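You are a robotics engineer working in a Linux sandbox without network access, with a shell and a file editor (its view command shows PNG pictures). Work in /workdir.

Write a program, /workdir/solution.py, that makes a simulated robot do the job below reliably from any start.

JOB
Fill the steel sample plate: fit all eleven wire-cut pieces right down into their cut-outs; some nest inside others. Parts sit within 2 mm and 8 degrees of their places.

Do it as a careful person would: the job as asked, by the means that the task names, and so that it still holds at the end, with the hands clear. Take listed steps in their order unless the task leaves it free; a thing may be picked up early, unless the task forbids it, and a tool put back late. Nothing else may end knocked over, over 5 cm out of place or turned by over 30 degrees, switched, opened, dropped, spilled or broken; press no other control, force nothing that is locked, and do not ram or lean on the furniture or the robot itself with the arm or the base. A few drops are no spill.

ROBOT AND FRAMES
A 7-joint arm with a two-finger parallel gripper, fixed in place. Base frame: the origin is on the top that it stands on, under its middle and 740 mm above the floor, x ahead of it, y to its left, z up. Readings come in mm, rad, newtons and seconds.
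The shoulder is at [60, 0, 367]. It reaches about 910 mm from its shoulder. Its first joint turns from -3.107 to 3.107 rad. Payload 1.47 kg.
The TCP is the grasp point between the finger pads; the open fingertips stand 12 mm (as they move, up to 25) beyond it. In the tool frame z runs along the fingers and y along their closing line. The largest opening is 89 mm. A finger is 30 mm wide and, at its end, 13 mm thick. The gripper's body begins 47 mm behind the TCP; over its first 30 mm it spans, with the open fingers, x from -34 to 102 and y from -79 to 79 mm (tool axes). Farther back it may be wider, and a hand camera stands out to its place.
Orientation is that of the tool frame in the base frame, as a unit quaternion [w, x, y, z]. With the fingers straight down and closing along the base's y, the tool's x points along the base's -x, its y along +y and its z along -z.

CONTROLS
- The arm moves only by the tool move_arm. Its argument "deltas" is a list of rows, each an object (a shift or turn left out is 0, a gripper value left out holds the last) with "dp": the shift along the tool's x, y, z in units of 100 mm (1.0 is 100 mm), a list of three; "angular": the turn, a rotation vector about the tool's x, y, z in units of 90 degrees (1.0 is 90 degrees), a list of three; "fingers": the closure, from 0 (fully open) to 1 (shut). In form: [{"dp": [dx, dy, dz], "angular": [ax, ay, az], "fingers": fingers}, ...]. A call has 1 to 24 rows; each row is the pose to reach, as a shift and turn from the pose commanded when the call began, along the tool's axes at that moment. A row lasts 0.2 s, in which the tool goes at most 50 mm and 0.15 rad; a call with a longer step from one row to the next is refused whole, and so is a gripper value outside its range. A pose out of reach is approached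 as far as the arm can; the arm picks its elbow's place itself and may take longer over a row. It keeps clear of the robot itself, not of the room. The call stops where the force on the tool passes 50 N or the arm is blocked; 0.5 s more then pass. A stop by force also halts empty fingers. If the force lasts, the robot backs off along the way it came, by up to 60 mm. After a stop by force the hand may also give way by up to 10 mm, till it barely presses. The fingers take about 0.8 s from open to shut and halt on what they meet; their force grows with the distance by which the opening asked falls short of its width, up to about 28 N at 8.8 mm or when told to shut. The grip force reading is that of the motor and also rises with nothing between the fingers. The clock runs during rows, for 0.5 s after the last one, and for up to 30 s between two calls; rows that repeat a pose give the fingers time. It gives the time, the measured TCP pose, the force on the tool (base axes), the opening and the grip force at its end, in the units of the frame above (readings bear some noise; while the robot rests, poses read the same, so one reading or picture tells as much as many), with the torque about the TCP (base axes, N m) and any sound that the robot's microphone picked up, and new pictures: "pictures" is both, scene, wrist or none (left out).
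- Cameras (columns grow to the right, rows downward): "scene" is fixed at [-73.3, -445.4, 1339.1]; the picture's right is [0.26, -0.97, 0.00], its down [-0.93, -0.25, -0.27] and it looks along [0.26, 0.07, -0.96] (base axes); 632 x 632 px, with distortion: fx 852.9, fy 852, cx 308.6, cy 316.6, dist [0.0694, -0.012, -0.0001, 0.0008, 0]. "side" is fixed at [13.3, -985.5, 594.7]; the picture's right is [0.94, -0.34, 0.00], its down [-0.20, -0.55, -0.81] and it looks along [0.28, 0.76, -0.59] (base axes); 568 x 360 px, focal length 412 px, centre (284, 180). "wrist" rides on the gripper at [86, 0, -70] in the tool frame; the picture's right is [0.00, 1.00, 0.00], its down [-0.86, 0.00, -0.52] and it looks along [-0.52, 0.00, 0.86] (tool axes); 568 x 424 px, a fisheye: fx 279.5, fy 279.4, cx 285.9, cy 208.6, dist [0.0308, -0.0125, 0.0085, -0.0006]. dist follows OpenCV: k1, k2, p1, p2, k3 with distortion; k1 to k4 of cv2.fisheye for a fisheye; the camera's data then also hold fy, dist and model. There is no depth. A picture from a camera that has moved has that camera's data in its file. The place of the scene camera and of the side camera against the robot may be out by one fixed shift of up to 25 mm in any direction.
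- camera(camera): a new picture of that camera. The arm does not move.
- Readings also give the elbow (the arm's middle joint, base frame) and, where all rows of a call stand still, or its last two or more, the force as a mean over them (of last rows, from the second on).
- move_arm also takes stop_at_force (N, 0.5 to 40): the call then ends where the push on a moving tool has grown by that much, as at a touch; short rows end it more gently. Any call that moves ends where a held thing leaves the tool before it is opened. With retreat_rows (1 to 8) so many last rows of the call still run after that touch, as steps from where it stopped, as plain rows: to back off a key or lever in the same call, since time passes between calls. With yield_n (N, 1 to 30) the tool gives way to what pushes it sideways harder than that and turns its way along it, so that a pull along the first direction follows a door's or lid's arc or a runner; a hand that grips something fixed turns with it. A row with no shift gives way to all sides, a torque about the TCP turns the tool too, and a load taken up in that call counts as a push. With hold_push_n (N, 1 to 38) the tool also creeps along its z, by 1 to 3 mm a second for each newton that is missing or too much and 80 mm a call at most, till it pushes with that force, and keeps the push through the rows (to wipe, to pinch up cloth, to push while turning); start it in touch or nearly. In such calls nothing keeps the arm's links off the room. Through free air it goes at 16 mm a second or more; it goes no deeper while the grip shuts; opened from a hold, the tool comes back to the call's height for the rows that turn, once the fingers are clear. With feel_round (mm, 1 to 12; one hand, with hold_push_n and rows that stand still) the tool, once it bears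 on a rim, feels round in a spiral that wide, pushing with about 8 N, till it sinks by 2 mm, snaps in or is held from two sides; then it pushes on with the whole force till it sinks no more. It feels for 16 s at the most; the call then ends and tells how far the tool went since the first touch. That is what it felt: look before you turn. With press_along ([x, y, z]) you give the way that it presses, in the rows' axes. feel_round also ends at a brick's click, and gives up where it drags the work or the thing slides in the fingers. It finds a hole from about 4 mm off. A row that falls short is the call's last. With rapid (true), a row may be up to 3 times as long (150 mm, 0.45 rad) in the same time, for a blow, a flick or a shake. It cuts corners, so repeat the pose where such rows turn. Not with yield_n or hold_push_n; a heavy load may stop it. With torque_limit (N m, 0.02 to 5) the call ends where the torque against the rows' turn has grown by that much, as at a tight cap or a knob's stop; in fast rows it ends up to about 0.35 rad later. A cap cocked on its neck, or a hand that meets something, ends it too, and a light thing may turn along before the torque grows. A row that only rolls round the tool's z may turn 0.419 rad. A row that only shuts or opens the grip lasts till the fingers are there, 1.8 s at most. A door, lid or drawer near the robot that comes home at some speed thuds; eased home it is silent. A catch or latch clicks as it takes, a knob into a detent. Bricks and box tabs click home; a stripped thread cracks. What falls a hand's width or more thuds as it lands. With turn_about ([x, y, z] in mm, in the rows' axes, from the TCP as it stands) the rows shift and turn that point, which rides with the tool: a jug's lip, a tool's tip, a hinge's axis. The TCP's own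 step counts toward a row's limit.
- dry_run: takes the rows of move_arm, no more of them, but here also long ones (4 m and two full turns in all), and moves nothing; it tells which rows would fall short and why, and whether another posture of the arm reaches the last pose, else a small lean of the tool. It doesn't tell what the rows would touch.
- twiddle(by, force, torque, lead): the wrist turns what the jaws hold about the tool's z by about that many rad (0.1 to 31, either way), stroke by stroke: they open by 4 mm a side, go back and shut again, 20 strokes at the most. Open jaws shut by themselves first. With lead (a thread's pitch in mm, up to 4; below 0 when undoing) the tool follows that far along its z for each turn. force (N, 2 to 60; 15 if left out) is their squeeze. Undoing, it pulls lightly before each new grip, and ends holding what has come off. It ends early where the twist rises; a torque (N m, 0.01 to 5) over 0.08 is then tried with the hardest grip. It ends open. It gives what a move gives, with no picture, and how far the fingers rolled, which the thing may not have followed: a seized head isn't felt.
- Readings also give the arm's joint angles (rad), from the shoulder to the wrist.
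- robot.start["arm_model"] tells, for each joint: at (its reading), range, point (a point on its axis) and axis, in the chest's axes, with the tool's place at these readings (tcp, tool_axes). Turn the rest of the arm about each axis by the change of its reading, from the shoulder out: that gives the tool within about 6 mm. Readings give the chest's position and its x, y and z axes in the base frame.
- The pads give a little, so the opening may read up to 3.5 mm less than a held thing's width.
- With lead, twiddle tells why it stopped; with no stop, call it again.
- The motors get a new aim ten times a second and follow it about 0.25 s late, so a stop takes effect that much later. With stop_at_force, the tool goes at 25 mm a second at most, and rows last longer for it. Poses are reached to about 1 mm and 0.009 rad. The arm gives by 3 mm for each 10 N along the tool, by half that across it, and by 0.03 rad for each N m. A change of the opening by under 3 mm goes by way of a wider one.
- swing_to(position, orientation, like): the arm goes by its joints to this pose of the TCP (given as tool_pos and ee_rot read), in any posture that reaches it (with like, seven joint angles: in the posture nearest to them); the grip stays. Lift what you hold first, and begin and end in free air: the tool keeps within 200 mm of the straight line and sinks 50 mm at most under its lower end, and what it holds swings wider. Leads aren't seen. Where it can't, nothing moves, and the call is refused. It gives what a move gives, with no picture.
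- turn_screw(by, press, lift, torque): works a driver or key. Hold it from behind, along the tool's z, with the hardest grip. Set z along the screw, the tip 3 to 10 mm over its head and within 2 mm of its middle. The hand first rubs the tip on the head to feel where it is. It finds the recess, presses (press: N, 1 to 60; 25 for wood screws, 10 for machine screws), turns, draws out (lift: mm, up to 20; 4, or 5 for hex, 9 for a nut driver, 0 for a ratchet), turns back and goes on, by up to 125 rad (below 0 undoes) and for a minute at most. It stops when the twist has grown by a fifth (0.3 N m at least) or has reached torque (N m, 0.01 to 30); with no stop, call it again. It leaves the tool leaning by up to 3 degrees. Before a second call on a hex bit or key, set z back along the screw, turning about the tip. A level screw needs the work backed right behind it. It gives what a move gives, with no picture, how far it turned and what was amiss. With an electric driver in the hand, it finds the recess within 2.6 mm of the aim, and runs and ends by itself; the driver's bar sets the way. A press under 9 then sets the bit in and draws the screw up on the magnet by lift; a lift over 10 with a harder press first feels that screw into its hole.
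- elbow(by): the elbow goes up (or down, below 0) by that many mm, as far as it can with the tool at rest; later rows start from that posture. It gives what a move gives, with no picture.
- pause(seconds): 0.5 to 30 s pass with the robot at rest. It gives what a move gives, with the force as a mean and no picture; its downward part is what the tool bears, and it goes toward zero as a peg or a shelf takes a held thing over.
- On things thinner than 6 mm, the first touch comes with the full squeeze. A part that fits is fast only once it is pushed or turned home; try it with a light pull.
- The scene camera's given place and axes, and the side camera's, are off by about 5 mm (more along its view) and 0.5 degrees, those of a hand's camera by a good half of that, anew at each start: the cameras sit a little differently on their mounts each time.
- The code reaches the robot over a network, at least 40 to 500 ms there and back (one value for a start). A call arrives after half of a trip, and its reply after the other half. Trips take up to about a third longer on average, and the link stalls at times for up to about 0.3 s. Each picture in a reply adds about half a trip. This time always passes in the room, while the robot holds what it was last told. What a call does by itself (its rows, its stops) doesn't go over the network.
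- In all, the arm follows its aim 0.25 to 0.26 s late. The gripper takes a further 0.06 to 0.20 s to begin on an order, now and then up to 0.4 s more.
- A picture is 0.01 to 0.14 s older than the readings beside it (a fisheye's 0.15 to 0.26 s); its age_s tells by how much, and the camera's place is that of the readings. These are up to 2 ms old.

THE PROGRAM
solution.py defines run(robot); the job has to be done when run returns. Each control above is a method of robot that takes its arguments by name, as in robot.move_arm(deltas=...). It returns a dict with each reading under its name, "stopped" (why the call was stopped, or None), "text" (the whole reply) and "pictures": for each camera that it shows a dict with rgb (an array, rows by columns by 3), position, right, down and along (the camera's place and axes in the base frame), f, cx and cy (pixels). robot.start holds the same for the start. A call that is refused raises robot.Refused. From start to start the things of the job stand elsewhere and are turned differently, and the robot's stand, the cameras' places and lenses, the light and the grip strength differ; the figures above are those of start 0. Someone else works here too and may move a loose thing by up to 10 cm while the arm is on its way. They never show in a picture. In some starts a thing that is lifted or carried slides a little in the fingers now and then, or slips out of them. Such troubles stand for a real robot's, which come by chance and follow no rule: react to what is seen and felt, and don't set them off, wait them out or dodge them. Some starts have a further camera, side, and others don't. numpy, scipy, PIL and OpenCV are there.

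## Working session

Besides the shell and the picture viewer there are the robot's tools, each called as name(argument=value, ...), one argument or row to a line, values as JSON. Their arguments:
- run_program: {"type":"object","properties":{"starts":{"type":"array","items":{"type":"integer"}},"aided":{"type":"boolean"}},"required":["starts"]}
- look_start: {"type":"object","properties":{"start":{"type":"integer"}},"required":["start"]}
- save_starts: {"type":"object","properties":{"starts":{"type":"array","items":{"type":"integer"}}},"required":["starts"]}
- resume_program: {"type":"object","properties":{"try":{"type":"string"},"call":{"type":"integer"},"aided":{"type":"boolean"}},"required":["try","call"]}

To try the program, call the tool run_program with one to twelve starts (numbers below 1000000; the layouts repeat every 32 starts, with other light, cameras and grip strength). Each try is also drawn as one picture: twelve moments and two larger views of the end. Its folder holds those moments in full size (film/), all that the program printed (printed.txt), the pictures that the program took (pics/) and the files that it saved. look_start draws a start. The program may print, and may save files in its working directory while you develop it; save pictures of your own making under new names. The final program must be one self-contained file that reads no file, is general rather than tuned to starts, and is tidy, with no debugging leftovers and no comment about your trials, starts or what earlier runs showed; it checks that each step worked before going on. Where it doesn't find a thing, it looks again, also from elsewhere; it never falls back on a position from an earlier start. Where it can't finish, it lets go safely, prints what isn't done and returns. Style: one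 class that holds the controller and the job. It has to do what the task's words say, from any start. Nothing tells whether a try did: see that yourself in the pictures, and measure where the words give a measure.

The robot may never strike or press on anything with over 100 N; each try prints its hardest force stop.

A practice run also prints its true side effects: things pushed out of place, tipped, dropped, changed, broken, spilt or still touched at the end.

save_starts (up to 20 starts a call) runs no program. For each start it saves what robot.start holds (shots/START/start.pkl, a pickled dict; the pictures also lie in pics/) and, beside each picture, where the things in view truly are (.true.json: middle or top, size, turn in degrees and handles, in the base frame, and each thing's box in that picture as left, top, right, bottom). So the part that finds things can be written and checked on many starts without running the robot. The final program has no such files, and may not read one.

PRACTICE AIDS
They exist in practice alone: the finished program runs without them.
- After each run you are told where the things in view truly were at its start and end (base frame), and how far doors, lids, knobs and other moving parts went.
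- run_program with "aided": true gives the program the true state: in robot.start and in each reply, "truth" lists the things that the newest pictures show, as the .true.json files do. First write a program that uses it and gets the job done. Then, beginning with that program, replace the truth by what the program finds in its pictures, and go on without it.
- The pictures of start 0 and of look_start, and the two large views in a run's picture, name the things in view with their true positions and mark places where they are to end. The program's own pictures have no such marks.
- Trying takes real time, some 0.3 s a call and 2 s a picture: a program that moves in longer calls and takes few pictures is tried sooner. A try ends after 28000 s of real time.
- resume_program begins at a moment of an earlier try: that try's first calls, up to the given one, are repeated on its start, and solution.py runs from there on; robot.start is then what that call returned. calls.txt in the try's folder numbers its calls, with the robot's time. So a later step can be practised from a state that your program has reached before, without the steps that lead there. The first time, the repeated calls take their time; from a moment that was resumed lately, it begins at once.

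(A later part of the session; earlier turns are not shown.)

```bash
cd /workdir && ls -la . src dev && cat dev/build.sh && wc -l src/*.py && cat src/10_geom.py
```

```text
.:
total 108
drwxr-xr-x  9 agent agent  4096 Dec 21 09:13 .
drwxr-xr-x 22 root  root   4096 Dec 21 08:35 ..
drwxr-xr-x  2 agent agent  4096 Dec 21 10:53 __pycache__
drwxr-xr-x  3 agent agent  4096 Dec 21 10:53 dev
drwxr-xr-x  2 agent agent  4096 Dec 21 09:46 pics
drwxr-xr-x 31 agent agent  4096 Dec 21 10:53 runs
drwxr-xr-x 42 agent agent  4096 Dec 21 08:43 shots
-rw-r--r--  1 agent agent 67347 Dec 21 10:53 solution.py
drwxr-xr-x  2 agent agent  4096 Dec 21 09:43 src
drwxr-xr-x  3 agent agent  4096 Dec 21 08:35 start0
-rw-r--r--  1 agent agent   976 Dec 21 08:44 tab.py

dev:
total 116
drwxr-xr-x 3 agent agent 4096 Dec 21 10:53 .
drwxr-xr-x 9 agent agent 4096 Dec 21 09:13 ..
-rwxr-xr-x 1 agent agent  156 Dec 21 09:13 build.sh
-rw-r--r-- 1 agent agent  741 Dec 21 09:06 cam.py
-rw-r--r-- 1 agent agent 1292 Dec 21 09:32 collect.py
-rw-r--r-- 1 agent agent 1657 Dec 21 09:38 core.py
-rw-r--r-- 1 agent agent 4229 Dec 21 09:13 exp1.py
-rw-r--r-- 1 agent agent 2582 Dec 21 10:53 exp2.py
-rw-r--r-- 1 agent agent  969 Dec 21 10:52 ins.py
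-rw-r--r-- 1 agent agent 1400 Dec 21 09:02 kin.py
-rw-r--r-- 1 agent agent 1085 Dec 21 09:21 layouts.py
-rw-r--r-- 1 agent agent  440 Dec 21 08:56 mont.py
-rw-r--r-- 1 agent agent 2535 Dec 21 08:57 ortho.py
-rw-r--r-- 1 agent agent  748 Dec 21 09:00 ortho2.py
-rw-r--r-- 1 agent agent 2930 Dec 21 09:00 poly.py
-rw-r--r-- 1 agent agent 1446 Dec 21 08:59 prof.py
drwxr-xr-x 2 agent agent 4096 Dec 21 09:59 src_v0
-rw-r--r-- 1 agent agent 1974 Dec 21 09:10 t1.py
-rw-r--r-- 1 agent agent  640 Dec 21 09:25 t2.py
-rw-r--r-- 1 agent agent 1362 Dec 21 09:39 t3.py
-rw-r--r-- 1 agent agent  684 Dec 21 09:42 t4.py
-rw-r--r-- 1 agent agent 1755 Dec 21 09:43 t5.py
-rw-r--r-- 1 agent agent  902 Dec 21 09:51 t6.py
-rw-r--r-- 1 agent agent 1442 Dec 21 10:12 t7.py
-rw-r--r-- 1 agent agent  653 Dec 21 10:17 t8.py
-rw-r--r-- 1 agent agent 4077 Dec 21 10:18 trace.py
-rw-r--r-- 1 agent agent  176 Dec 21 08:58 x0.npy
-rw-r--r-- 1 agent agent 3277 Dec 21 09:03 xbase.py

src:
total 84
drwxr-xr-x 2 agent agent  4096 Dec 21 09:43 .
drwxr-xr-x 9 agent agent  4096 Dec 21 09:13 ..
-rw-r--r-- 1 agent agent 12436 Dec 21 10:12 10_geom.py
-rw-r--r-- 1 agent agent  5491 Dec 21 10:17 20_fit.py
-rw-r--r-- 1 agent agent  9773 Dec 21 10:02 30_find.py
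-rw-r--r-- 1 agent agent  8018 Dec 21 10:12 40_plan.py
-rw-r--r-- 1 agent agent 29047 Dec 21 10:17 50_ctrl.py
#!/bin/bash
# usage: build.sh [extra.py]  -> solution.py
cd /workdir; cat src/*.py $1 > solution.py; python3 -m py_compile solution.py && wc -l solution.py
  291 src/10_geom.py
  103 src/20_fit.py
  178 src/30_find.py
  157 src/40_plan.py
  541 src/50_ctrl.py
 1270 total
"""Fill the steel sample plate with its eleven wire-cut pieces.

Every piece is a chamfered prism of known outline.  The hand camera is
calibrated on the plate, and poses are found by fitting the prisms' edges to
several pictures at once.  Lengths are in mm and angles in rad; a pose is a
4 x 4 matrix in the base frame unless its name says otherwise.
"""
from functools import lru_cache
from itertools import islice, product
from types import SimpleNamespace as Record

import cv2
import numpy as np
from scipy import ndimage, sparse
from scipy.spatial.transform import Rotation

# ---------------------------------------------------------------- the kit

CHAMFER = 0.8
CLEARANCE = 0.3
POCKET_DEPTH = 12.0
TABLE_Z, BOARD_Z, FLOOR_Z, PLATE_Z = 0.0, 10.0, 18.0, 28.0
BOARD_HALF = np.array([300.0, 150.0])
PLATE_HALF = np.array([107.5, 65.0])
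BOARD_ON_PLATE = (0.0, 55.0)            # where the board's middle is first sought


def repeated(corners, fold):
    """Outline of (radius, degrees) corners, repeated fold times round the axis."""
    polar = np.array([(r, np.radians(a + 360 * k / fold)) for k in range(fold) for r, a in corners])
    return polar[:, :1] * np.c_[np.cos(polar[:, 1]), np.sin(polar[:, 1])]


def mirrored(half):
    """Outline from its right half, given from the bottom to the top."""
    half = np.array(half, float)
    return np.r_[half, half[::-1] * (-1, 1)]


# name: outline, height, rotational symmetry, material, host, place on the host
KIT = {
    "gear": (repeated([(20.4, -12.6), (26.5, -5.5), (26.5, 5.5), (20.4, 12.6)], 8),
             22, 8, "brass", "plate", (-68, 25)),
    "lobed cam": (repeated([(23.3 + 4.2 * np.cos(np.radians(3 * a)), a + 90) for a in range(0, 120, 15)], 3),
                  22, 3, "blue", "plate", (0, 23)),
    "square block": (mirrored([(17, -23), (23, -17), (23, 17), (17, 23)]),
                     22, 4, "red", "plate", (68, 25)),
    "star": (repeated([(17.5, 85), (17.5, 95), (9.3, 126)], 5),
             22, 5, "copper", "plate", (-75, -37)),
    "tee piece": (mirrored([(6, -14), (6, 5), (15, 5), (15, 15)]),
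                  22, 1, "black", "plate", (-25, -37)),
    "fir tree root": (mirrored([(4, -16), (8, -10), (5, -7), (11, -1), (8, 2), (14, 8), (14, 16)]),
                      22, 1, "steel", "plate", (25, -37)),
    "flatted disc": (repeated([(14, a) for a in np.linspace(-35, 215, 17)], 1),
                     22, 1, "brass", "plate", (75, -39)),
    "octagon sleeve": (repeated([(14.5, 22.5)], 8), 32, 8, "steel", "gear", (0, 0)),
    "hexagon": (repeated([(12, 30)], 6), 32, 6, "brass", "lobed cam", (0, 0)),
    "cross": (mirrored([(4.5, -13.5), (4.5, -4.5), (13.5, -4.5), (13.5, 4.5), (4.5, 4.5), (4.5, 13.5)]),
              32, 4, "steel", "square block", (0, 0)),
    "round pin": (repeated([(7, 0)], 24), 42, 24, "copper", "octagon sleeve", (0, 0)),
}

# ---------------------------------------------------------------- the robot

SHOULDER = np.array([60.0, 0.0, 367.0])
CAMERA_AT = (86.3, 0.0, -70.55)
CAMERA_AXES = ((0, -0.856, -0.517), (1, 0, 0), (0, -0.517, 0.856))
FULL_OPENING = 88.7
FINGER_REACH = ((0, 13, 26, 44, 62, 75, 89), (24.6, 25.2, 24.9, 23.3, 19.9, 16.6, 12.3))
UP = np.array([0.0, 0.0, 1.0])

# ---------------------------------------------------------------- poses


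def make_pose(position=(0, 0, 0), turn=(0, 0, 0)):
    """Pose from a position and a rotation vector or matrix."""
    turn = np.array(turn, float)
    pose = np.eye(4)
    pose[:3, :3] = Rotation.from_rotvec(turn).as_matrix() if turn.ndim == 1 else turn
    pose[:3, 3] = position
    return pose


def inverse(pose):
    return make_pose(-pose[:3, :3].T @ pose[:3, 3], pose[:3, :3].T)


def apply(pose, points):
    return np.asarray(points, float) @ pose[:3, :3].T + pose[:3, 3]


def shifted(pose, shift):
    return make_pose(shift) @ pose


def turn_of(pose):
    return Rotation.from_matrix(pose[:3, :3]).as_rotvec()


def yaw_of(pose):
    """Heading of a pose's x axis, taken from its y axis so that pitch leaves it alone."""
    sign = np.where(pose[..., 2, 2] >= 0, 1, -1)
    return np.arctan2(-sign * pose[..., 0, 1], sign * pose[..., 1, 1])


def tilt_of(pose):
    return np.arccos(min(1.0, abs(pose[2, 2])))


def wrap(angle):
    return (angle + np.pi) % (2 * np.pi) - np.pi


def unit(v):
    return v / np.maximum(np.linalg.norm(v, axis=-1, keepdims=True), 1e-9)


def dot(a, b):
    return (a * b).sum(-1)


def with_z(xy, z):
    xy = np.asarray(xy, float)
    return np.concatenate([xy, np.zeros_like(xy[..., :1]) + z], -1)


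def hand_down(position, yaw, pitch=0.0):
    """Tool pose with the fingers down, the camera's side at yaw, and pitch lifting that side."""
    return make_pose(position, (0, 0, yaw)) @ make_pose(turn=(np.pi, 0, 0)) @ make_pose(turn=(0, pitch, 0))


# ---------------------------------------------------------------- prisms


def wall_normals(loop):
    along = unit(np.roll(loop, -1, 0) - loop)
    return np.c_[along[:, 1], -along[:, 0]]


def grown(loop, by):
    after = wall_normals(loop)
    before = np.roll(after, 1, 0)
    return loop + by * (before + after) / (1 + dot(before, after))[:, None]


def make_prism(loops, height, spacing, chamfer=CHAMFER):
    """A prism about its middle, with sample points on all its edges.

    A sample has the normals of the two faces that meet there and a point on
    the boundary of each; the two points differ where a chamfer lies between.
    """
    first, second, along, normal1, normal2, convex, sharp = ([] for _ in range(7))

    def add(*values):
        for store, value in zip((first, second, along, normal1, normal2, convex, sharp), values):
            store.append(value)

    for loop in loops:
        normals = with_z(wall_normals(loop), 0)
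        corners = with_z(loop, 0)
        for a, b, normal, before in zip(corners, np.roll(corners, -1, 0), normals, np.roll(normals, 1, 0)):
            length = np.linalg.norm(b - a)
            count = max(1, int(length / spacing))
            for k in range(count):
                point = a + (b - a) * (k + 0.75) / (count + 0.5)
                for end in (UP, -UP):
                    add(point - chamfer * normal + end * height / 2, point + end * (height / 2 - chamfer),
                        (b - a) / length, end, normal, True, True)
            count = max(1, int(height / spacing / 1.5))
            for k in range(count):
                point = a + UP * height * ((k + 1) / (count + 1) - 0.5)
                add(point, point, UP, before, normal, np.cross(before, normal)[2] > 0, before @ normal < 0.85)
    starts = np.concatenate(loops)
    corners = np.r_[with_z(loops[0], height / 2), with_z(loops[0], -height / 2)]
    return Record(
        loops=loops, height=height, corners=corners, radius=np.linalg.norm(corners, axis=1).max(),
        starts=starts, spans=np.concatenate([np.roll(loop, -1, 0) for loop in loops]) - starts,
        first=np.array(first), second=np.array(second), along=np.array(along), normal1=np.array(normal1),
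        normal2=np.array(normal2), convex=np.array(convex), sharp=np.array(sharp))


def cut_outs(host):
    return [(grown(outline, CLEARANCE) + at)[::-1] for outline, _, _, _, owner, at in KIT.values() if owner == host]


def behind_walls(prism, points, eye):
    """Which points (prism frame) a wall of the prism hides from the eye."""
    ray = (eye - points)[:, None]
    gap = prism.starts - points[:, None, :2]
    spans = prism.spans
    det = ray[..., 0] * spans[:, 1] - ray[..., 1] * spans[:, 0] + 1e-12
    on_ray = (gap[..., 0] * spans[:, 1] - gap[..., 1] * spans[:, 0]) / det
    on_wall = (gap[..., 0] * ray[..., 1] - gap[..., 1] * ray[..., 0]) / det
    z = points[:, None, 2] + on_ray * ray[..., 2]
    return ((on_ray > 0) & (on_ray < 1) & (on_wall >= 0) & (on_wall <= 1)
            & (np.abs(z) < prism.height / 2 - CHAMFER / 2)).any(1)


def inside(prism, points):
    """Which points (prism frame) lie in the prism's metal."""
    gap = points[:, None, :2] - prism.starts
    share = gap[..., 1] / (prism.spans[:, 1] + 1e-9)
    crossings = ((share >= 0) & (share < 1) & (share * prism.spans[:, 0] > gap[..., 0])).sum(1)
    return (crossings % 2 == 1) & (np.abs(points[:, 2]) < prism.height / 2)


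def visible_edges(prism, eye):
    """Which edge samples an eye (prism frame) sees."""
    middle = (prism.first + prism.second) / 2
    sight = unit(eye - middle)
    facing1, facing2 = dot(sight, prism.normal1), dot(sight, prism.normal2)
    both = (facing1 > 0) & (facing2 > 0) & prism.sharp
    outline = ((facing1 > 0) != (facing2 > 0)) & prism.convex
    # The far edge of a face seen at a grazing angle can't be told from its near edge.
    seen = both | (outline & ((np.maximum(facing1, facing2) > 0.12) | ~prism.sharp))
    outside = middle + 0.6 * unit(prism.normal1 + prism.normal2)
    seen[seen] = ~behind_walls(prism, outside[seen], eye)
    return seen


# ---------------------------------------------------------------- cameras


def project(view, points):
    local = apply(inverse(view.pose), points)
    across = np.maximum(np.hypot(local[..., 0], local[..., 1]), 1e-9)
    k = view.dist
    if view.fisheye:
        angle = np.arctan2(across, local[..., 2])
        sq = np.minimum(angle, 1.4) ** 2
        radius = angle * (1 + sq * (k[0] + sq * (k[1] + sq * (k[2] + sq * k[3]))))
    else:
        slope = across / np.maximum(local[..., 2], 1e-3)
        sq = np.minimum(slope, 1.0) ** 2
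        radius = slope * (1 + sq * (k[0] + sq * k[1]))
    return view.centre + view.focal * local[..., :2] * (radius / across)[..., None]


def sample(image, pixels, mode=cv2.INTER_LINEAR):
    """Values of an image at an array of pixel positions; zero outside it."""
    flat = np.clip(pixels, -1e4, 1e4).reshape(-1, 2).astype(np.float32)
    rows = np.pad(flat, ((0, 256 - len(flat) % 256), (0, 0))).reshape(-1, 256, 2)
    values = cv2.remap(image, rows, None, mode)
    return values.reshape((-1,) + image.shape[2:])[:len(flat)].reshape(pixels.shape[:-1] + image.shape[2:])


def finger_reach(opening):
    return np.interp(opening, *FINGER_REACH)


def hand_boxes(opening):
    """The hand as boxes (low corner, high corner) in the tool frame; the fingers come first."""
    half, tip = opening / 2, finger_reach(opening)
    left = [((-15, half, tip - 22), (15, half + 13, tip)),
            ((-15, half, tip - 42), (15, half + 20, tip - 22)),
            ((-15, max(half - 8, 0), -100), (15, half + 40, tip - 42))]
    right = [((a[0], -b[1], a[2]), (b[0], -a[1], b[2])) for a, b in left]
    rest = [((-36, -52, -150), (36, 52, -47)), ((-64, -20, -130), (-34, 20, -72)),
            ((68, -20, -108), (108, 20, -58)), ((-45, -45, -240), (45, 45, -150))]
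    return np.array([box for pair in zip(left, right) for box in pair] + rest, float)


def box_points(low, high, step):
    """Points on the surface of a box."""
    axes = [np.linspace(a, b, int(np.ceil((b - a) / step)) + 1) for a, b in zip(low, high)]
    grid = np.stack(np.meshgrid(*axes), -1).reshape(-1, 3)
    return grid[((grid == low) | (grid == high)).any(1)]


def make_view(picture, mount=np.eye(4), opening=None):
    """A picture with its camera model; the hand camera's also masks the hand itself."""
    axes = Rotation.from_matrix(np.c_[picture["right"], picture["down"], picture["along"]])
    given = make_pose(picture["position"], axes.as_matrix())
    rgb = np.asarray(picture["rgb"], np.float32)
    view = Record(rgb=rgb, given=given, pose=given @ mount, hand=None, maps={},
                  focal=np.array([picture["f"], picture.get("fy", picture["f"])]),
                  centre=np.array([picture["cx"], picture["cy"]]),
                  dist=picture.get("dist", np.zeros(4)), fisheye=picture.get("model") == "fisheye",
                  valid=np.zeros(rgb.shape[:2], np.uint8))
    view.valid[3:-3, 3:-3] = 1
    if opening is not None:
        view.hand = given @ inverse(make_pose(CAMERA_AT, Rotation.from_matrix(CAMERA_AXES).as_matrix()))
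        rows, columns = np.indices(view.valid.shape)
        view.valid[np.hypot(columns - view.centre[0], rows - view.centre[1]) > 1.03 * view.focal[0]] = 0
        for low, high in hand_boxes(opening)[:7]:
            outline = project(view, apply(view.hand, box_points(low, high, 20)))
            cv2.fillConvexPoly(view.valid, cv2.convexHull(np.round(outline).astype(np.int32)), 0)
        view.valid = cv2.erode(view.valid, np.ones((3, 3), np.uint8))
    return view
```

```bash
cd /workdir && cat src/20_fit.py src/30_find.py
```

```text
# ---------------------------------------------------------------- edge fitting

EDGE_BLUR = 0.8             # px
PROFILE_STEP = 0.25         # px

# Stiffness of a pose in a fit, for its three shifts and three turns.
FREE = (0, 0, 0, 0, 0, 0)
FLAT = (0, 0, 1e6, 1e12, 1e12, 0)
SLIDING = (0, 0, 1e6, 1e12, 1e12, 1e12)
PINCHED = (0, 0, 0, 1e12, 0, 1e12)


def edge_evidence(view, prism, pose, reach, others=()):
    """Scan the picture across each visible edge sample of a prism.

    Returns the samples' places, the pixel shift per mm that they move, and for
    shifts of up to reach pixels how well an edge (a double one at a chamfer) fits.
    """
    eye = apply(inverse(pose), view.pose[:3, 3])
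    seen = visible_edges(prism, eye)
    first, second = prism.first[seen], prism.second[seen]
    normal1, normal2 = prism.normal1[seen], prism.normal2[seen]
    sight = eye - first
    hidden = dot(sight, normal1 + normal2) < 0
    second = np.where((hidden & (dot(sight, normal1) > 0))[:, None], first, second)
    first = np.where(hidden[:, None], second, first)
    points = apply(pose, (first + second) / 2)
    pixels = project(view, points)
    slopes = np.stack([project(view, points + 0.1 * axis) - pixels for axis in np.eye(3)], -1) / 0.1
    along = np.einsum("nij,nj->ni", slopes, prism.along[seen] @ pose[:3, :3].T)
    across = unit(np.c_[along[:, 1], -along[:, 0]])
    keep = np.linalg.norm(along, axis=1) > 0.3 * np.linalg.norm(slopes, axis=(1, 2)) / np.sqrt(2)
    for side in (-1, 0, 1):
        keep &= sample(view.valid, pixels + 2.5 * side * across, cv2.INTER_NEAREST) > 0
    for other, other_pose in others:
        into = inverse(other_pose)
        keep &= ~behind_walls(other, apply(into, points), apply(into, view.pose[:3, 3]))
    if not keep.any():
        return None
    points, pixels, along, across = points[keep], pixels[keep], along[keep], across[keep]
    gain = np.einsum("ni,nij->nj", across, slopes[keep])
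    half_band = np.abs(dot(gain, (second - first)[keep] @ pose[:3, :3].T)) / 2

    steps, margin = int(reach / PROFILE_STEP), 20
    offsets = np.arange(-steps - margin, steps + margin + 1) * PROFILE_STEP
    line = pixels[:, None] + offsets[:, None] * across[:, None]
    profile = sum(sample(view.rgb, line + 0.5 * k * along[:, None], cv2.INTER_CUBIC) for k in (-1, 0, 1)) / 3
    level = ndimage.uniform_filter1d(profile.mean(2), 25, axis=1) + 25
    slope = ndimage.gaussian_filter1d(profile, EDGE_BLUR / PROFILE_STEP, axis=1, order=1) / PROFILE_STEP
    slope *= (sample(view.valid, line, cv2.INTER_NEAREST) / level)[..., None]
    rows, columns = np.indices(level.shape)
    band = np.round(half_band / PROFILE_STEP).astype(int)[:, None]
    a, b = (slope[rows, np.clip(columns + s * band, 0, len(offsets) - 1)] for s in (-1, 1))
    overlap = np.minimum(np.exp(-(half_band[:, None] / EDGE_BLUR) ** 2), 0.8)
    explained = (dot(a, a) + dot(b, b) - 2 * overlap * dot(a, b)) / (1 - overlap ** 2)
    peak = ndimage.maximum_filter1d(explained, 25, axis=1) + 1e-9
    fit = peak / (peak + 0.04 ** 2) * np.exp(6 * (explained / peak - 1))
    inside = slice(margin, -margin)
    return Record(points=points, gain=gain, offsets=offsets[inside], fit=fit[:, inside], view=view)


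def fit_pose(prism, pose, views, reaches, stiffness=FREE, others=(), mount=None):
    """Draw a prism's pose onto the edges in the views, in rounds of shrinking reach (px).

    stiffness holds the shifts and turns (base axes) back; where a mount is given,
    the hand camera's mount is fitted too.  The quality is the share of edges found.
    """
    count = 6 if mount is None else 12
    hold = np.r_[np.array(stiffness, float) + (0.02, 0.02, 0.02, 5, 5, 5), (0.1,) * 3, (2e3,) * 3][:count]
    result = Record(pose=pose, mount=mount, quality=0.0, support=-np.inf)
    for reach in reaches:
        found = [e for e in (edge_evidence(v, prism, pose, reach, others) for v in views) if e]
        if not found:
            break
        blocks = []
        for e in found:
            block = [e.gain, np.cross(e.points - pose[:3, 3], e.gain)]
            if mount is not None:
                axes, eye = e.view.pose[:3, :3], e.view.pose[:3, 3]
                block += [-e.gain @ axes, -np.cross(e.points - eye, e.gain) @ axes]
            blocks.append(np.hstack(block))
        jacobian, offsets = np.concatenate(blocks), found[0].offsets
        fit = np.concatenate([e.fit for e in found])
        step = np.zeros(count)
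        for spread in np.geomspace(reach / 2, max(reach / 5, 0.5), 5):
            gap = offsets - (jacobian @ step)[:, None]
            near = np.exp(-0.5 * (gap / spread) ** 2)
            mass = dot(near, fit)
            weight = mass / (mass + 0.03 * near.sum(1) + 1e-9)
            pull = dot(near * fit, gap) / (mass + 1e-9)
            normal = jacobian.T @ (jacobian * weight[:, None]) + np.diag(hold)
            step += 1.3 * np.linalg.solve(normal, jacobian.T @ (weight * pull) - hold * step)
        pose = make_pose(pose[:3, 3] + step[:3], make_pose(turn=step[3:6])[:3, :3] @ pose[:3, :3])
        if mount is not None:
            mount = mount @ make_pose(step[6:9], step[9:])
            for view in views:
                view.pose = view.given @ mount
        hits = np.where(np.abs(offsets - (jacobian @ step)[:, None]) < 0.6, fit, 0).max(1)
        result = Record(pose=pose, mount=mount, quality=hits.sum() / max(len(hits), 40),
                        support=hits.sum() - 0.4 * len(hits))
    return result


# ---------------------------------------------------------------- searching

PLATE = make_prism([mirrored([(102.5, -65), (107.5, -60), (107.5, 60), (102.5, 65)])] + cut_outs("plate"),
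                   POCKET_DEPTH, 4)
BOARD = make_prism([mirrored([BOARD_HALF * (1, -1), BOARD_HALF])], BOARD_Z - TABLE_Z, 10, 0.0)


def ground_grid(low, high, step):
    """Points (x, y) of a map with rows along y and columns along x."""
    return np.stack(np.meshgrid(*(np.arange(a, b + step / 2, step) for a, b in zip(low, high))), -1)


def find_plate(view, step=2.5):
    """Best match of the plate's hole pattern in a picture: its pose and the correlation."""
    grid = ground_grid((-300, -850), (900, 850), step)
    pixels = project(view, with_z(grid, PLATE_Z))
    grey = np.log(ndimage.gaussian_filter(view.rgb.mean(2), 0.6) + 15)
    ortho = np.where(sample(view.valid, pixels, cv2.INTER_NEAREST) > 0, sample(grey, pixels), grey.mean())
    ortho = np.float32(ortho - ndimage.gaussian_filter(ortho, 15 / step))
    ortho[::2] += 0.02          # no stretch of the map may be quite blank, or its correlation is undefined
    half = int(135 / step)
    best = (0.0, None)
    for yaw in np.radians(np.arange(0, 360, 3)):
        drawing = np.zeros((2 * half + 1,) * 2, np.uint8)
        turn = make_pose(turn=(0, 0, yaw))[:2, :2]
        loops = [np.int32(16 * (loop @ turn.T / step + half)) for loop in PLATE.loops]
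        drawing = np.float32(cv2.fillPoly(drawing, loops, 255, cv2.LINE_AA, 4))
        drawing = ndimage.gaussian_filter(drawing, 0.7) - ndimage.gaussian_filter(drawing, 15 / step)
        _, score, _, (column, row) = cv2.minMaxLoc(cv2.matchTemplate(ortho, drawing, cv2.TM_CCOEFF_NORMED))
        if score > best[0]:
            best = (score, make_pose((*grid[row + half, column + half], PLATE_Z - POCKET_DEPTH / 2), (0, 0, yaw)))
    return best[1], best[0]


# Hues as (log red/green, log green/blue).
HUES = {"brass": (0.13, 0.64), "copper": (0.42, 0.39), "red": (1.08, 0.32), "blue": (-0.56, -0.6),
        "steel": (0.0, 0.0), "black": (0.0, -0.08)}
DIRECTIONS = 12             # of edges in a picture


def material_map(view, material):
    """For each pixel, how far it has the material's hue and stands out from its surroundings."""
    if material not in view.maps:
        level = np.log(cv2.GaussianBlur(view.rgb, (0, 0), 0.8) + 5)
        hue = level[..., :2] - level[..., 1:]
        likeness = np.exp(-0.5 * ((hue - HUES[material]) ** 2).sum(2) / 0.16 ** 2)
        if material in ("steel", "black"):
            small = cv2.medianBlur(np.uint8(view.rgb[::2, ::2]), 41)
            contrast = level - np.log(np.float32(cv2.resize(small, level.shape[1::-1])) + 5)
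            lighter = contrast.mean(2)
            likeness *= np.clip(np.maximum(lighter / 0.3, (contrast[..., 0] - contrast[..., 1]) / 0.12)
                                if material == "steel" else -lighter / 0.4, 0, 1)
        view.maps[material] = np.float32(likeness * view.valid)
    return view.maps[material]


def find_spots(name, views, grid, floor, hidden=()):
    """Places on a grid round which the views agree on a piece's material, the clearest first."""
    outline, height, _, material = KIT[name][:4]
    points = np.stack([with_z(grid, floor + z) for z in (4, height - 12, height - 2)])
    total, weights = 0.0, 0.3
    for view in views:
        clear = view.valid.copy()
        for corners in hidden:
            cv2.fillConvexPoly(clear, cv2.convexHull(np.int32(project(view, corners))), 0)
        pixels, sight = project(view, points), view.pose[:3, 3] - points
        distance = np.linalg.norm(sight, axis=-1)
        weight = sample(clear, pixels, cv2.INTER_NEAREST) * (sight[..., 2] / distance) ** 3 * (250 / distance) ** 2
        total = total + weight * sample(material_map(view, material), pixels)
        weights = weights + weight
    step = np.linalg.norm(grid[0, 1] - grid[0, 0])
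    reach = np.linalg.norm(outline, axis=1).mean() / step
    disc = np.clip(reach + 1 - np.linalg.norm(ground_grid((-12, -12), (12, 12), 1), axis=2), 0, 1)
    share = np.max([cv2.filter2D(layer, -1, disc / disc.sum()) for layer in total / weights], 0)
    share = ndimage.gaussian_filter(share, 1.0)
    peaks = (share == ndimage.maximum_filter(share, int(25 / step))) & (share > 0.1)
    return with_z(grid[peaks][np.argsort(-share[peaks])], floor + 10)


def best_views(views, point, count):
    """The views that show a point largest and most from above."""
    def merit(view):
        around = project(view, point + 12 * np.r_[np.eye(3), -np.eye(3)])
        sight = view.pose[:3, 3] - point
        return sample(view.valid, around, cv2.INTER_NEAREST).mean() ** 2 * sight[2] / (sight @ sight)
    ranked = sorted(((merit(view), k) for k, view in enumerate(views)), reverse=True)[:count]
    return [views[k] for value, k in ranked if value > 0.3 * ranked[0][0]]


def edge_patch(view, middle, half):
    """Strength of edges of each direction in the square of pixels round the middle."""
    pixels = middle + ground_grid((-half, -half), (half, half), 1)
    level = np.log(cv2.GaussianBlur(sample(view.rgb, pixels), (0, 0), 0.7) + 25)
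    dy, dx = np.gradient(level, axis=(0, 1))
    energy = dot(dx, dx) + dot(dy, dy) + 1e-9
    strength = energy / (energy + 0.05 ** 2) * ndimage.minimum_filter(sample(view.valid, pixels, cv2.INTER_NEAREST), 5)
    layers = []
    for angle in np.arange(DIRECTIONS) * np.pi / DIRECTIONS:
        across = dx * np.cos(angle) + dy * np.sin(angle)
        layers.append(cv2.GaussianBlur(np.float32(strength * (dot(across, across) / energy) ** 6), (0, 0), 1.3))
    layers = np.array(layers)
    return layers - 0.8 * layers.mean(0)


@lru_cache(maxsize=None)
def prism_of(name, spacing=2.5):
    outline, height = KIT[name][:2]
    return make_prism([outline] + cut_outs(name), height, spacing)


@lru_cache(maxsize=None)
def coarse_model(name):
    """A sparse prism, directions all round it, and the edge samples that each direction sees."""
    prism = prism_of(name, 5.0)
    k = np.arange(300) + 0.5
    z, angle = 1 - k / 150, k * np.pi * (3 - np.sqrt(5))
    directions = np.c_[np.sqrt(1 - z * z) * np.cos(angle), np.sqrt(1 - z * z) * np.sin(angle), z]
    return prism, directions, np.array([visible_edges(prism, 200 * direction) for direction in directions])


@lru_cache(maxsize=None)
def orientations(name, upright):
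    """Rotation matrices that cover a piece's upright poses, or all its others."""
    prism, fold = prism_of(name), KIT[name][2]
    step = 3.2 / prism.radius if upright else 4.2 / prism.radius
    spins = np.linspace(0, 2 * np.pi / fold, int(np.ceil(2 * np.pi / fold / step)), endpoint=False)
    tilts = [0.0] if upright else np.linspace(0, np.pi / 2, int(np.pi / 2 / step) + 2)[1:]
    angles = []
    for tilt in tilts:
        span = np.pi if tilt > 1.57 else 2 * np.pi
        for heading in np.linspace(0, span, int(span * np.sin(tilt) / step) + 1, endpoint=False):
            angles += [(heading, tilt, spin) for spin in spins]
    return Rotation.from_euler("ZYZ", angles).as_matrix()


def guess_poses(name, spot, views, floors, upright, count):
    """The few poses near a spot, resting at one of the floors' heights, whose edges match the views best."""
    prism, directions, seen = coarse_model(name)
    turns = orientations(name, upright)
    lifts = (turns[:, 2] @ prism.corners.T).max(1) if upright else -(turns[:, 2] @ prism.corners.T).min(1)
    middles = with_z(np.tile(spot[:2], (len(turns), 1)), lifts[:, None] + floors[0])
    shifts = np.concatenate([with_z(ground_grid((-9, -9), (9, 9), 2.25).reshape(-1, 2), floor - floors[0])
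                             for floor in floors])
    scores = np.zeros((len(turns), len(shifts)), np.float32)
    for view in views:
        base = middles.mean(0)
        middle = np.round(project(view, base))
        moves = np.int32(np.round(project(view, base + shifts) - project(view, base)))
        margin = np.abs(moves).max()
        inner = int(1.15 * view.focal[0] * (prism.radius + 8) / np.linalg.norm(view.pose[:3, 3] - base))
        size = 2 * (inner + margin) + 1
        patch = edge_patch(view, middle, inner + margin).ravel() - 0.1
        sights = np.einsum("nij,ni->nj", turns, unit(view.pose[:3, 3] - middles))
        which, samples = np.nonzero(seen[np.argmax(sights @ directions.T, 1)])
        points = middles[which] + np.einsum("nij,nj->ni", turns[which], (prism.first + prism.second)[samples] / 2)
        pixels = project(view, points)
        along = project(view, points + np.einsum("nij,nj->ni", turns[which], prism.along[samples])) - pixels
        layer = np.int32(np.round(np.arctan2(along[:, 0], -along[:, 1]) * DIRECTIONS / np.pi)) % DIRECTIONS
        column, row = (np.clip(np.int32(np.round(pixels - middle)), -inner, inner) + inner + margin).T
        index = (layer * size + row) * size + column
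        weight = np.float32(np.linalg.norm(along, axis=1) * sample(view.valid, pixels, cv2.INTER_NEAREST))
        votes = sparse.csr_matrix((weight, (which, index)), (len(turns), len(patch)))
        used = np.unique(index)
        scores += votes[:, used] @ patch[used[:, None] + moves[:, 1] * size + moves[:, 0]]
    best, poses = scores.max(1), []
    for k in np.argsort(-best)[:60 * count]:
        pose = make_pose(middles[k] + shifts[scores[k].argmax()], turns[k])
        if len(poses) < count and all(pose_gap(name, pose, other) > 5 for other in poses):
            poses.append(pose)
    return poses


def pose_gap(name, first, second):
    """How far a piece's corners lie, on average, from the nearest of its corners in another pose."""
    corners = prism_of(name).corners
    return np.linalg.norm(apply(first, corners)[:, None] - apply(second, corners), axis=2).min(1).mean()
```

```bash
cd /workdir && cat src/40_plan.py
```

```text
# ---------------------------------------------------------------- room for the hand

CLEAR_Z = 64.0              # above every piece
SWING_Z = 150.0
SURVEY_X = (-300, -150, 0, 150, 300)
STAND = (make_pose((2.5, 42, 85)), np.array([135, 170, 15]))    # the slab that carries the arm
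GRIP_DEPTH = 8.5            # of the fingertips on a piece that goes straight into its cut-out
PAD_HALF = 15.0
APPROACH_PLAYS, RELEASE_PLAY = (8, 4), 4     # opening beyond a piece's width
PITCH_RANGE = np.radians((-32, 55))         # of the hand close over a surface


@lru_cache(maxsize=None)
def hand_cloud(opening):
    return np.concatenate([box_points(low, high, 8 if k < 2 else 20)
                           for k, (low, high) in enumerate(hand_boxes(opening))])


def box_distance(points, pose, half):
    """Distance of points from a box; below zero inside it."""
    beyond = np.abs(apply(inverse(pose), points)) - half
    return np.linalg.norm(np.maximum(beyond, 0), axis=-1) + np.minimum(beyond.max(-1), 0)


def stand_gap(poses, points):
    return min(box_distance(apply(pose, points), *STAND).min() for pose in poses)


def bearing_of(point):
    return np.arctan2(point[..., 1] - SHOULDER[1], point[..., 0] - SHOULDER[0])


def reach_of(point):
    return np.linalg.norm(point[..., :2] - SHOULDER[:2], axis=-1)


def raised(pose):
    """The pose moved up and out to where a swing may begin or end."""
    outward = unit(pose[:2, 3] - SHOULDER[:2]) * max(0, 260 - reach_of(pose[:3, 3]))
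    return shifted(pose, (*outward, max(0, SWING_Z - pose[2, 3])))


def backed_off(tool, points):
    """The pose drawn back, upward along its pads, until points that ride with it are above every piece."""
    way = unit(UP - tool[2, 1] * tool[:3, 1])
    return shifted(tool, way * max(25, (CLEAR_Z - lowest(tool, points)) / way[2]))


def roll_of(tool):
    """About what the last joint reads at a pose."""
    return wrap(bearing_of(tool[..., :3, 3]) - yaw_of(tool))


def viewing_pose(target, distance, yaw, slant):
    """Tool pose that shows the target in the free part of the hand camera's picture."""
    line = np.radians(21)
    pose = hand_down((0, 0, 0), yaw, line - slant)
    return shifted(pose, target - apply(pose, CAMERA_AT + distance * np.array([-np.sin(line), 0, np.cos(line)])))


def route(start, end, step=40.0, berth=240.0):
    """Rows from start to end: straight, but bent round the arm's foot and never past the last joint's stops."""
    share = np.linspace(0, 1, 120)[:, None]
    line = start[:3, 3] + share * (end[:3, 3] - start[:3, 3])
    reach, length = reach_of(line), np.linalg.norm(line[-1] - line[0])
    least = np.minimum(berth, np.minimum(reach[0] + length * share[:, 0], reach[-1] + length * (1 - share[:, 0])))
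    line[:, :2] = SHOULDER[:2] + unit(line[:, :2] - SHOULDER[:2]) * np.maximum(reach, least)[:, None]
    first, last = (np.r_[roll_of(pose), turn_of(inverse(hand_down(UP, yaw_of(pose))) @ pose)] for pose in (start, end))
    poses = [hand_down(point, bearing_of(point) - turns[0]) @ make_pose(turn=turns[1:])
             for point, turns in zip(line, first + share * (last - first))]
    rows = [start]
    for pose, following in zip(poses, poses[1:]):
        change = inverse(rows[-1]) @ following
        if np.linalg.norm(change[:3, 3]) > step or np.linalg.norm(turn_of(change)) > 0.14:
            rows.append(pose)
    return rows[1:] + [end]


def hand_gap(tool, opening, points):
    """Least distance of points from the hand, up to 10 mm."""
    boxes = hand_boxes(opening)
    local = apply(inverse(tool), points)
    local = local[((local > boxes.min((0, 1)) - 10) & (local < boxes.max((0, 1)) + 10)).all(1)]
    beyond = np.abs(local[:, None] - boxes.mean(1)) - (boxes[:, 1] - boxes[:, 0]) / 2
    return (np.linalg.norm(np.maximum(beyond, 0), axis=2) + np.minimum(beyond.max(2), 0)).min(initial=10.0)


def lowest(poses, points):
    """Height of the lowest of the points, for one pose or a stack of them."""
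    return (poses[..., 2, :3] @ points.T).min(-1) + poses[..., 2, 3]


def tip_height(tools, widths):
    """Height of the fingertips' lowest corner, for stacks of poses and openings."""
    return (tools[:, 2, 3] + tools[:, 2, 2] * finger_reach(widths)
            - np.abs(tools[:, 2, 0]) * PAD_HALF - np.abs(tools[:, 2, 1]) * (widths / 2 + 13))


def lever(first, second):
    """Arm with which two opposed stretches of contact keep a piece from twisting."""
    return np.minimum(first[1] - second[0], second[1] - first[0])


def pinches(outline, height):
    """Ways for flat pads to hold a piece: a frame with y across the pads, the width, and each pad's contacts (x, z)."""
    ends = np.roll(outline, -1, 0)
    dense = np.concatenate([np.linspace(a, b, int(np.linalg.norm(b - a) / 2) + 2) for a, b in zip(outline, ends)])
    hull = outline[cv2.convexHull(np.float32(outline), returnPoints=False)[:, 0]]
    sides = np.roll(hull, -1, 0) - hull
    flats = np.arctan2(sides[:, 1], sides[:, 0])
    levels = np.linspace(1 - height / 2, height / 2 - 1, 12)
    taken = []
    for heading in np.r_[flats, flats + np.pi, np.radians(np.arange(0, 360, 10))]:
        along, across = (dense @ hand_down(UP, heading)[:2, :2]).T
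        contacts = [along[across > across.max() - 0.1], along[across < across.min() + 0.1]]
        if (all(abs(wrap(heading - other)) > 0.07 for other in taken)
                and lever(*((c.min(), c.max()) for c in contacts)) > -0.2 * np.ptp(across)):
            taken.append(heading)
            middle = (max(c.min() for c in contacts) + min(c.max() for c in contacts)) / 2
            frame = hand_down((0, 0, 0), heading) @ make_pose((middle, (across.min() + across.max()) / 2, 0))
            yield frame, np.ptp(across), [np.reshape(np.meshgrid(c - middle, levels), (2, -1)) for c in contacts]
    for heading in (0, np.pi):
        for roll in (np.pi / 2, -np.pi / 2):
            frame = make_pose(turn=(0, 0, heading)) @ make_pose(turn=(roll, 0, 0))
            yield frame, height, [(0.9 * dense @ frame[:2, [0, 2]]).T] * 2


@lru_cache(maxsize=None)
def grasps_of(name):
    """Tool poses in a piece's frame, and how well each holds it."""
    outline, height = KIT[name][:2]
    pitch, side, depth = (a.reshape(-1, 1) for a in np.meshgrid(
        np.radians((0, 12, 22, 32, 45, 55, 65, 75, 90, -12, -22, -32, -45, -55, -65, -75, -90)),
        np.arange(-24, 25, 4), np.arange(GRIP_DEPTH - 7.5, height / 2 + 12, 2.5)))
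    pitched = np.array([make_pose(turn=(0, p, 0)) @ make_pose((s, 0, d - height / 2))
                        for p, s, d in np.c_[pitch, side, depth]])
    columns = []
    for frame, width, contacts in pinches(outline, height):
        bites, stretches = [], []
        for x, z in contacts:
            within = np.minimum(PAD_HALF - np.abs(x * np.cos(pitch) - z * np.sin(pitch) - side),
                                depth - height / 2 - x * np.sin(pitch) - z * np.cos(pitch))
            bites.append(within.max(1))
            stretches.append((np.where(within > 1.5, x, 99).min(1), np.where(within > 1.5, x, -99).max(1)))
        bite, arm = np.minimum(*bites), lever(*stretches)
        keep = (bite > 2.5) & (arm > -0.2 * width)
        merit = (8 - 24 / (np.clip(bite, 0, 10) + 1) + 0.25 * np.minimum(arm, 10)
                 - 0.04 * np.abs(side[:, 0]) - 0.05 * abs(frame[:3, 0] @ frame[:3, 3]))
        # Pads on the walls, square to them and shallow, put a piece in; a round one can't twist to any harm.
        on_walls = abs(frame[2, 1]) < 0.5
        direct = (pitch == 0)[:, 0] & (depth == GRIP_DEPTH)[:, 0] & ((arm > 2.5) | (KIT[name][2] > 12)) & on_walls
        columns.append((frame @ pitched[keep] @ make_pose((0, 0, -finger_reach(width))), np.full(keep.sum(), width),
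                        pitch[keep, 0] if on_walls else np.full(keep.sum(), np.pi), direct[keep], merit[keep]))
    poses, width, pitch, direct, merit = (np.concatenate(column) for column in zip(*columns))
    return Record(poses=poses, width=width, pitch=pitch, direct=direct, merit=merit)
```

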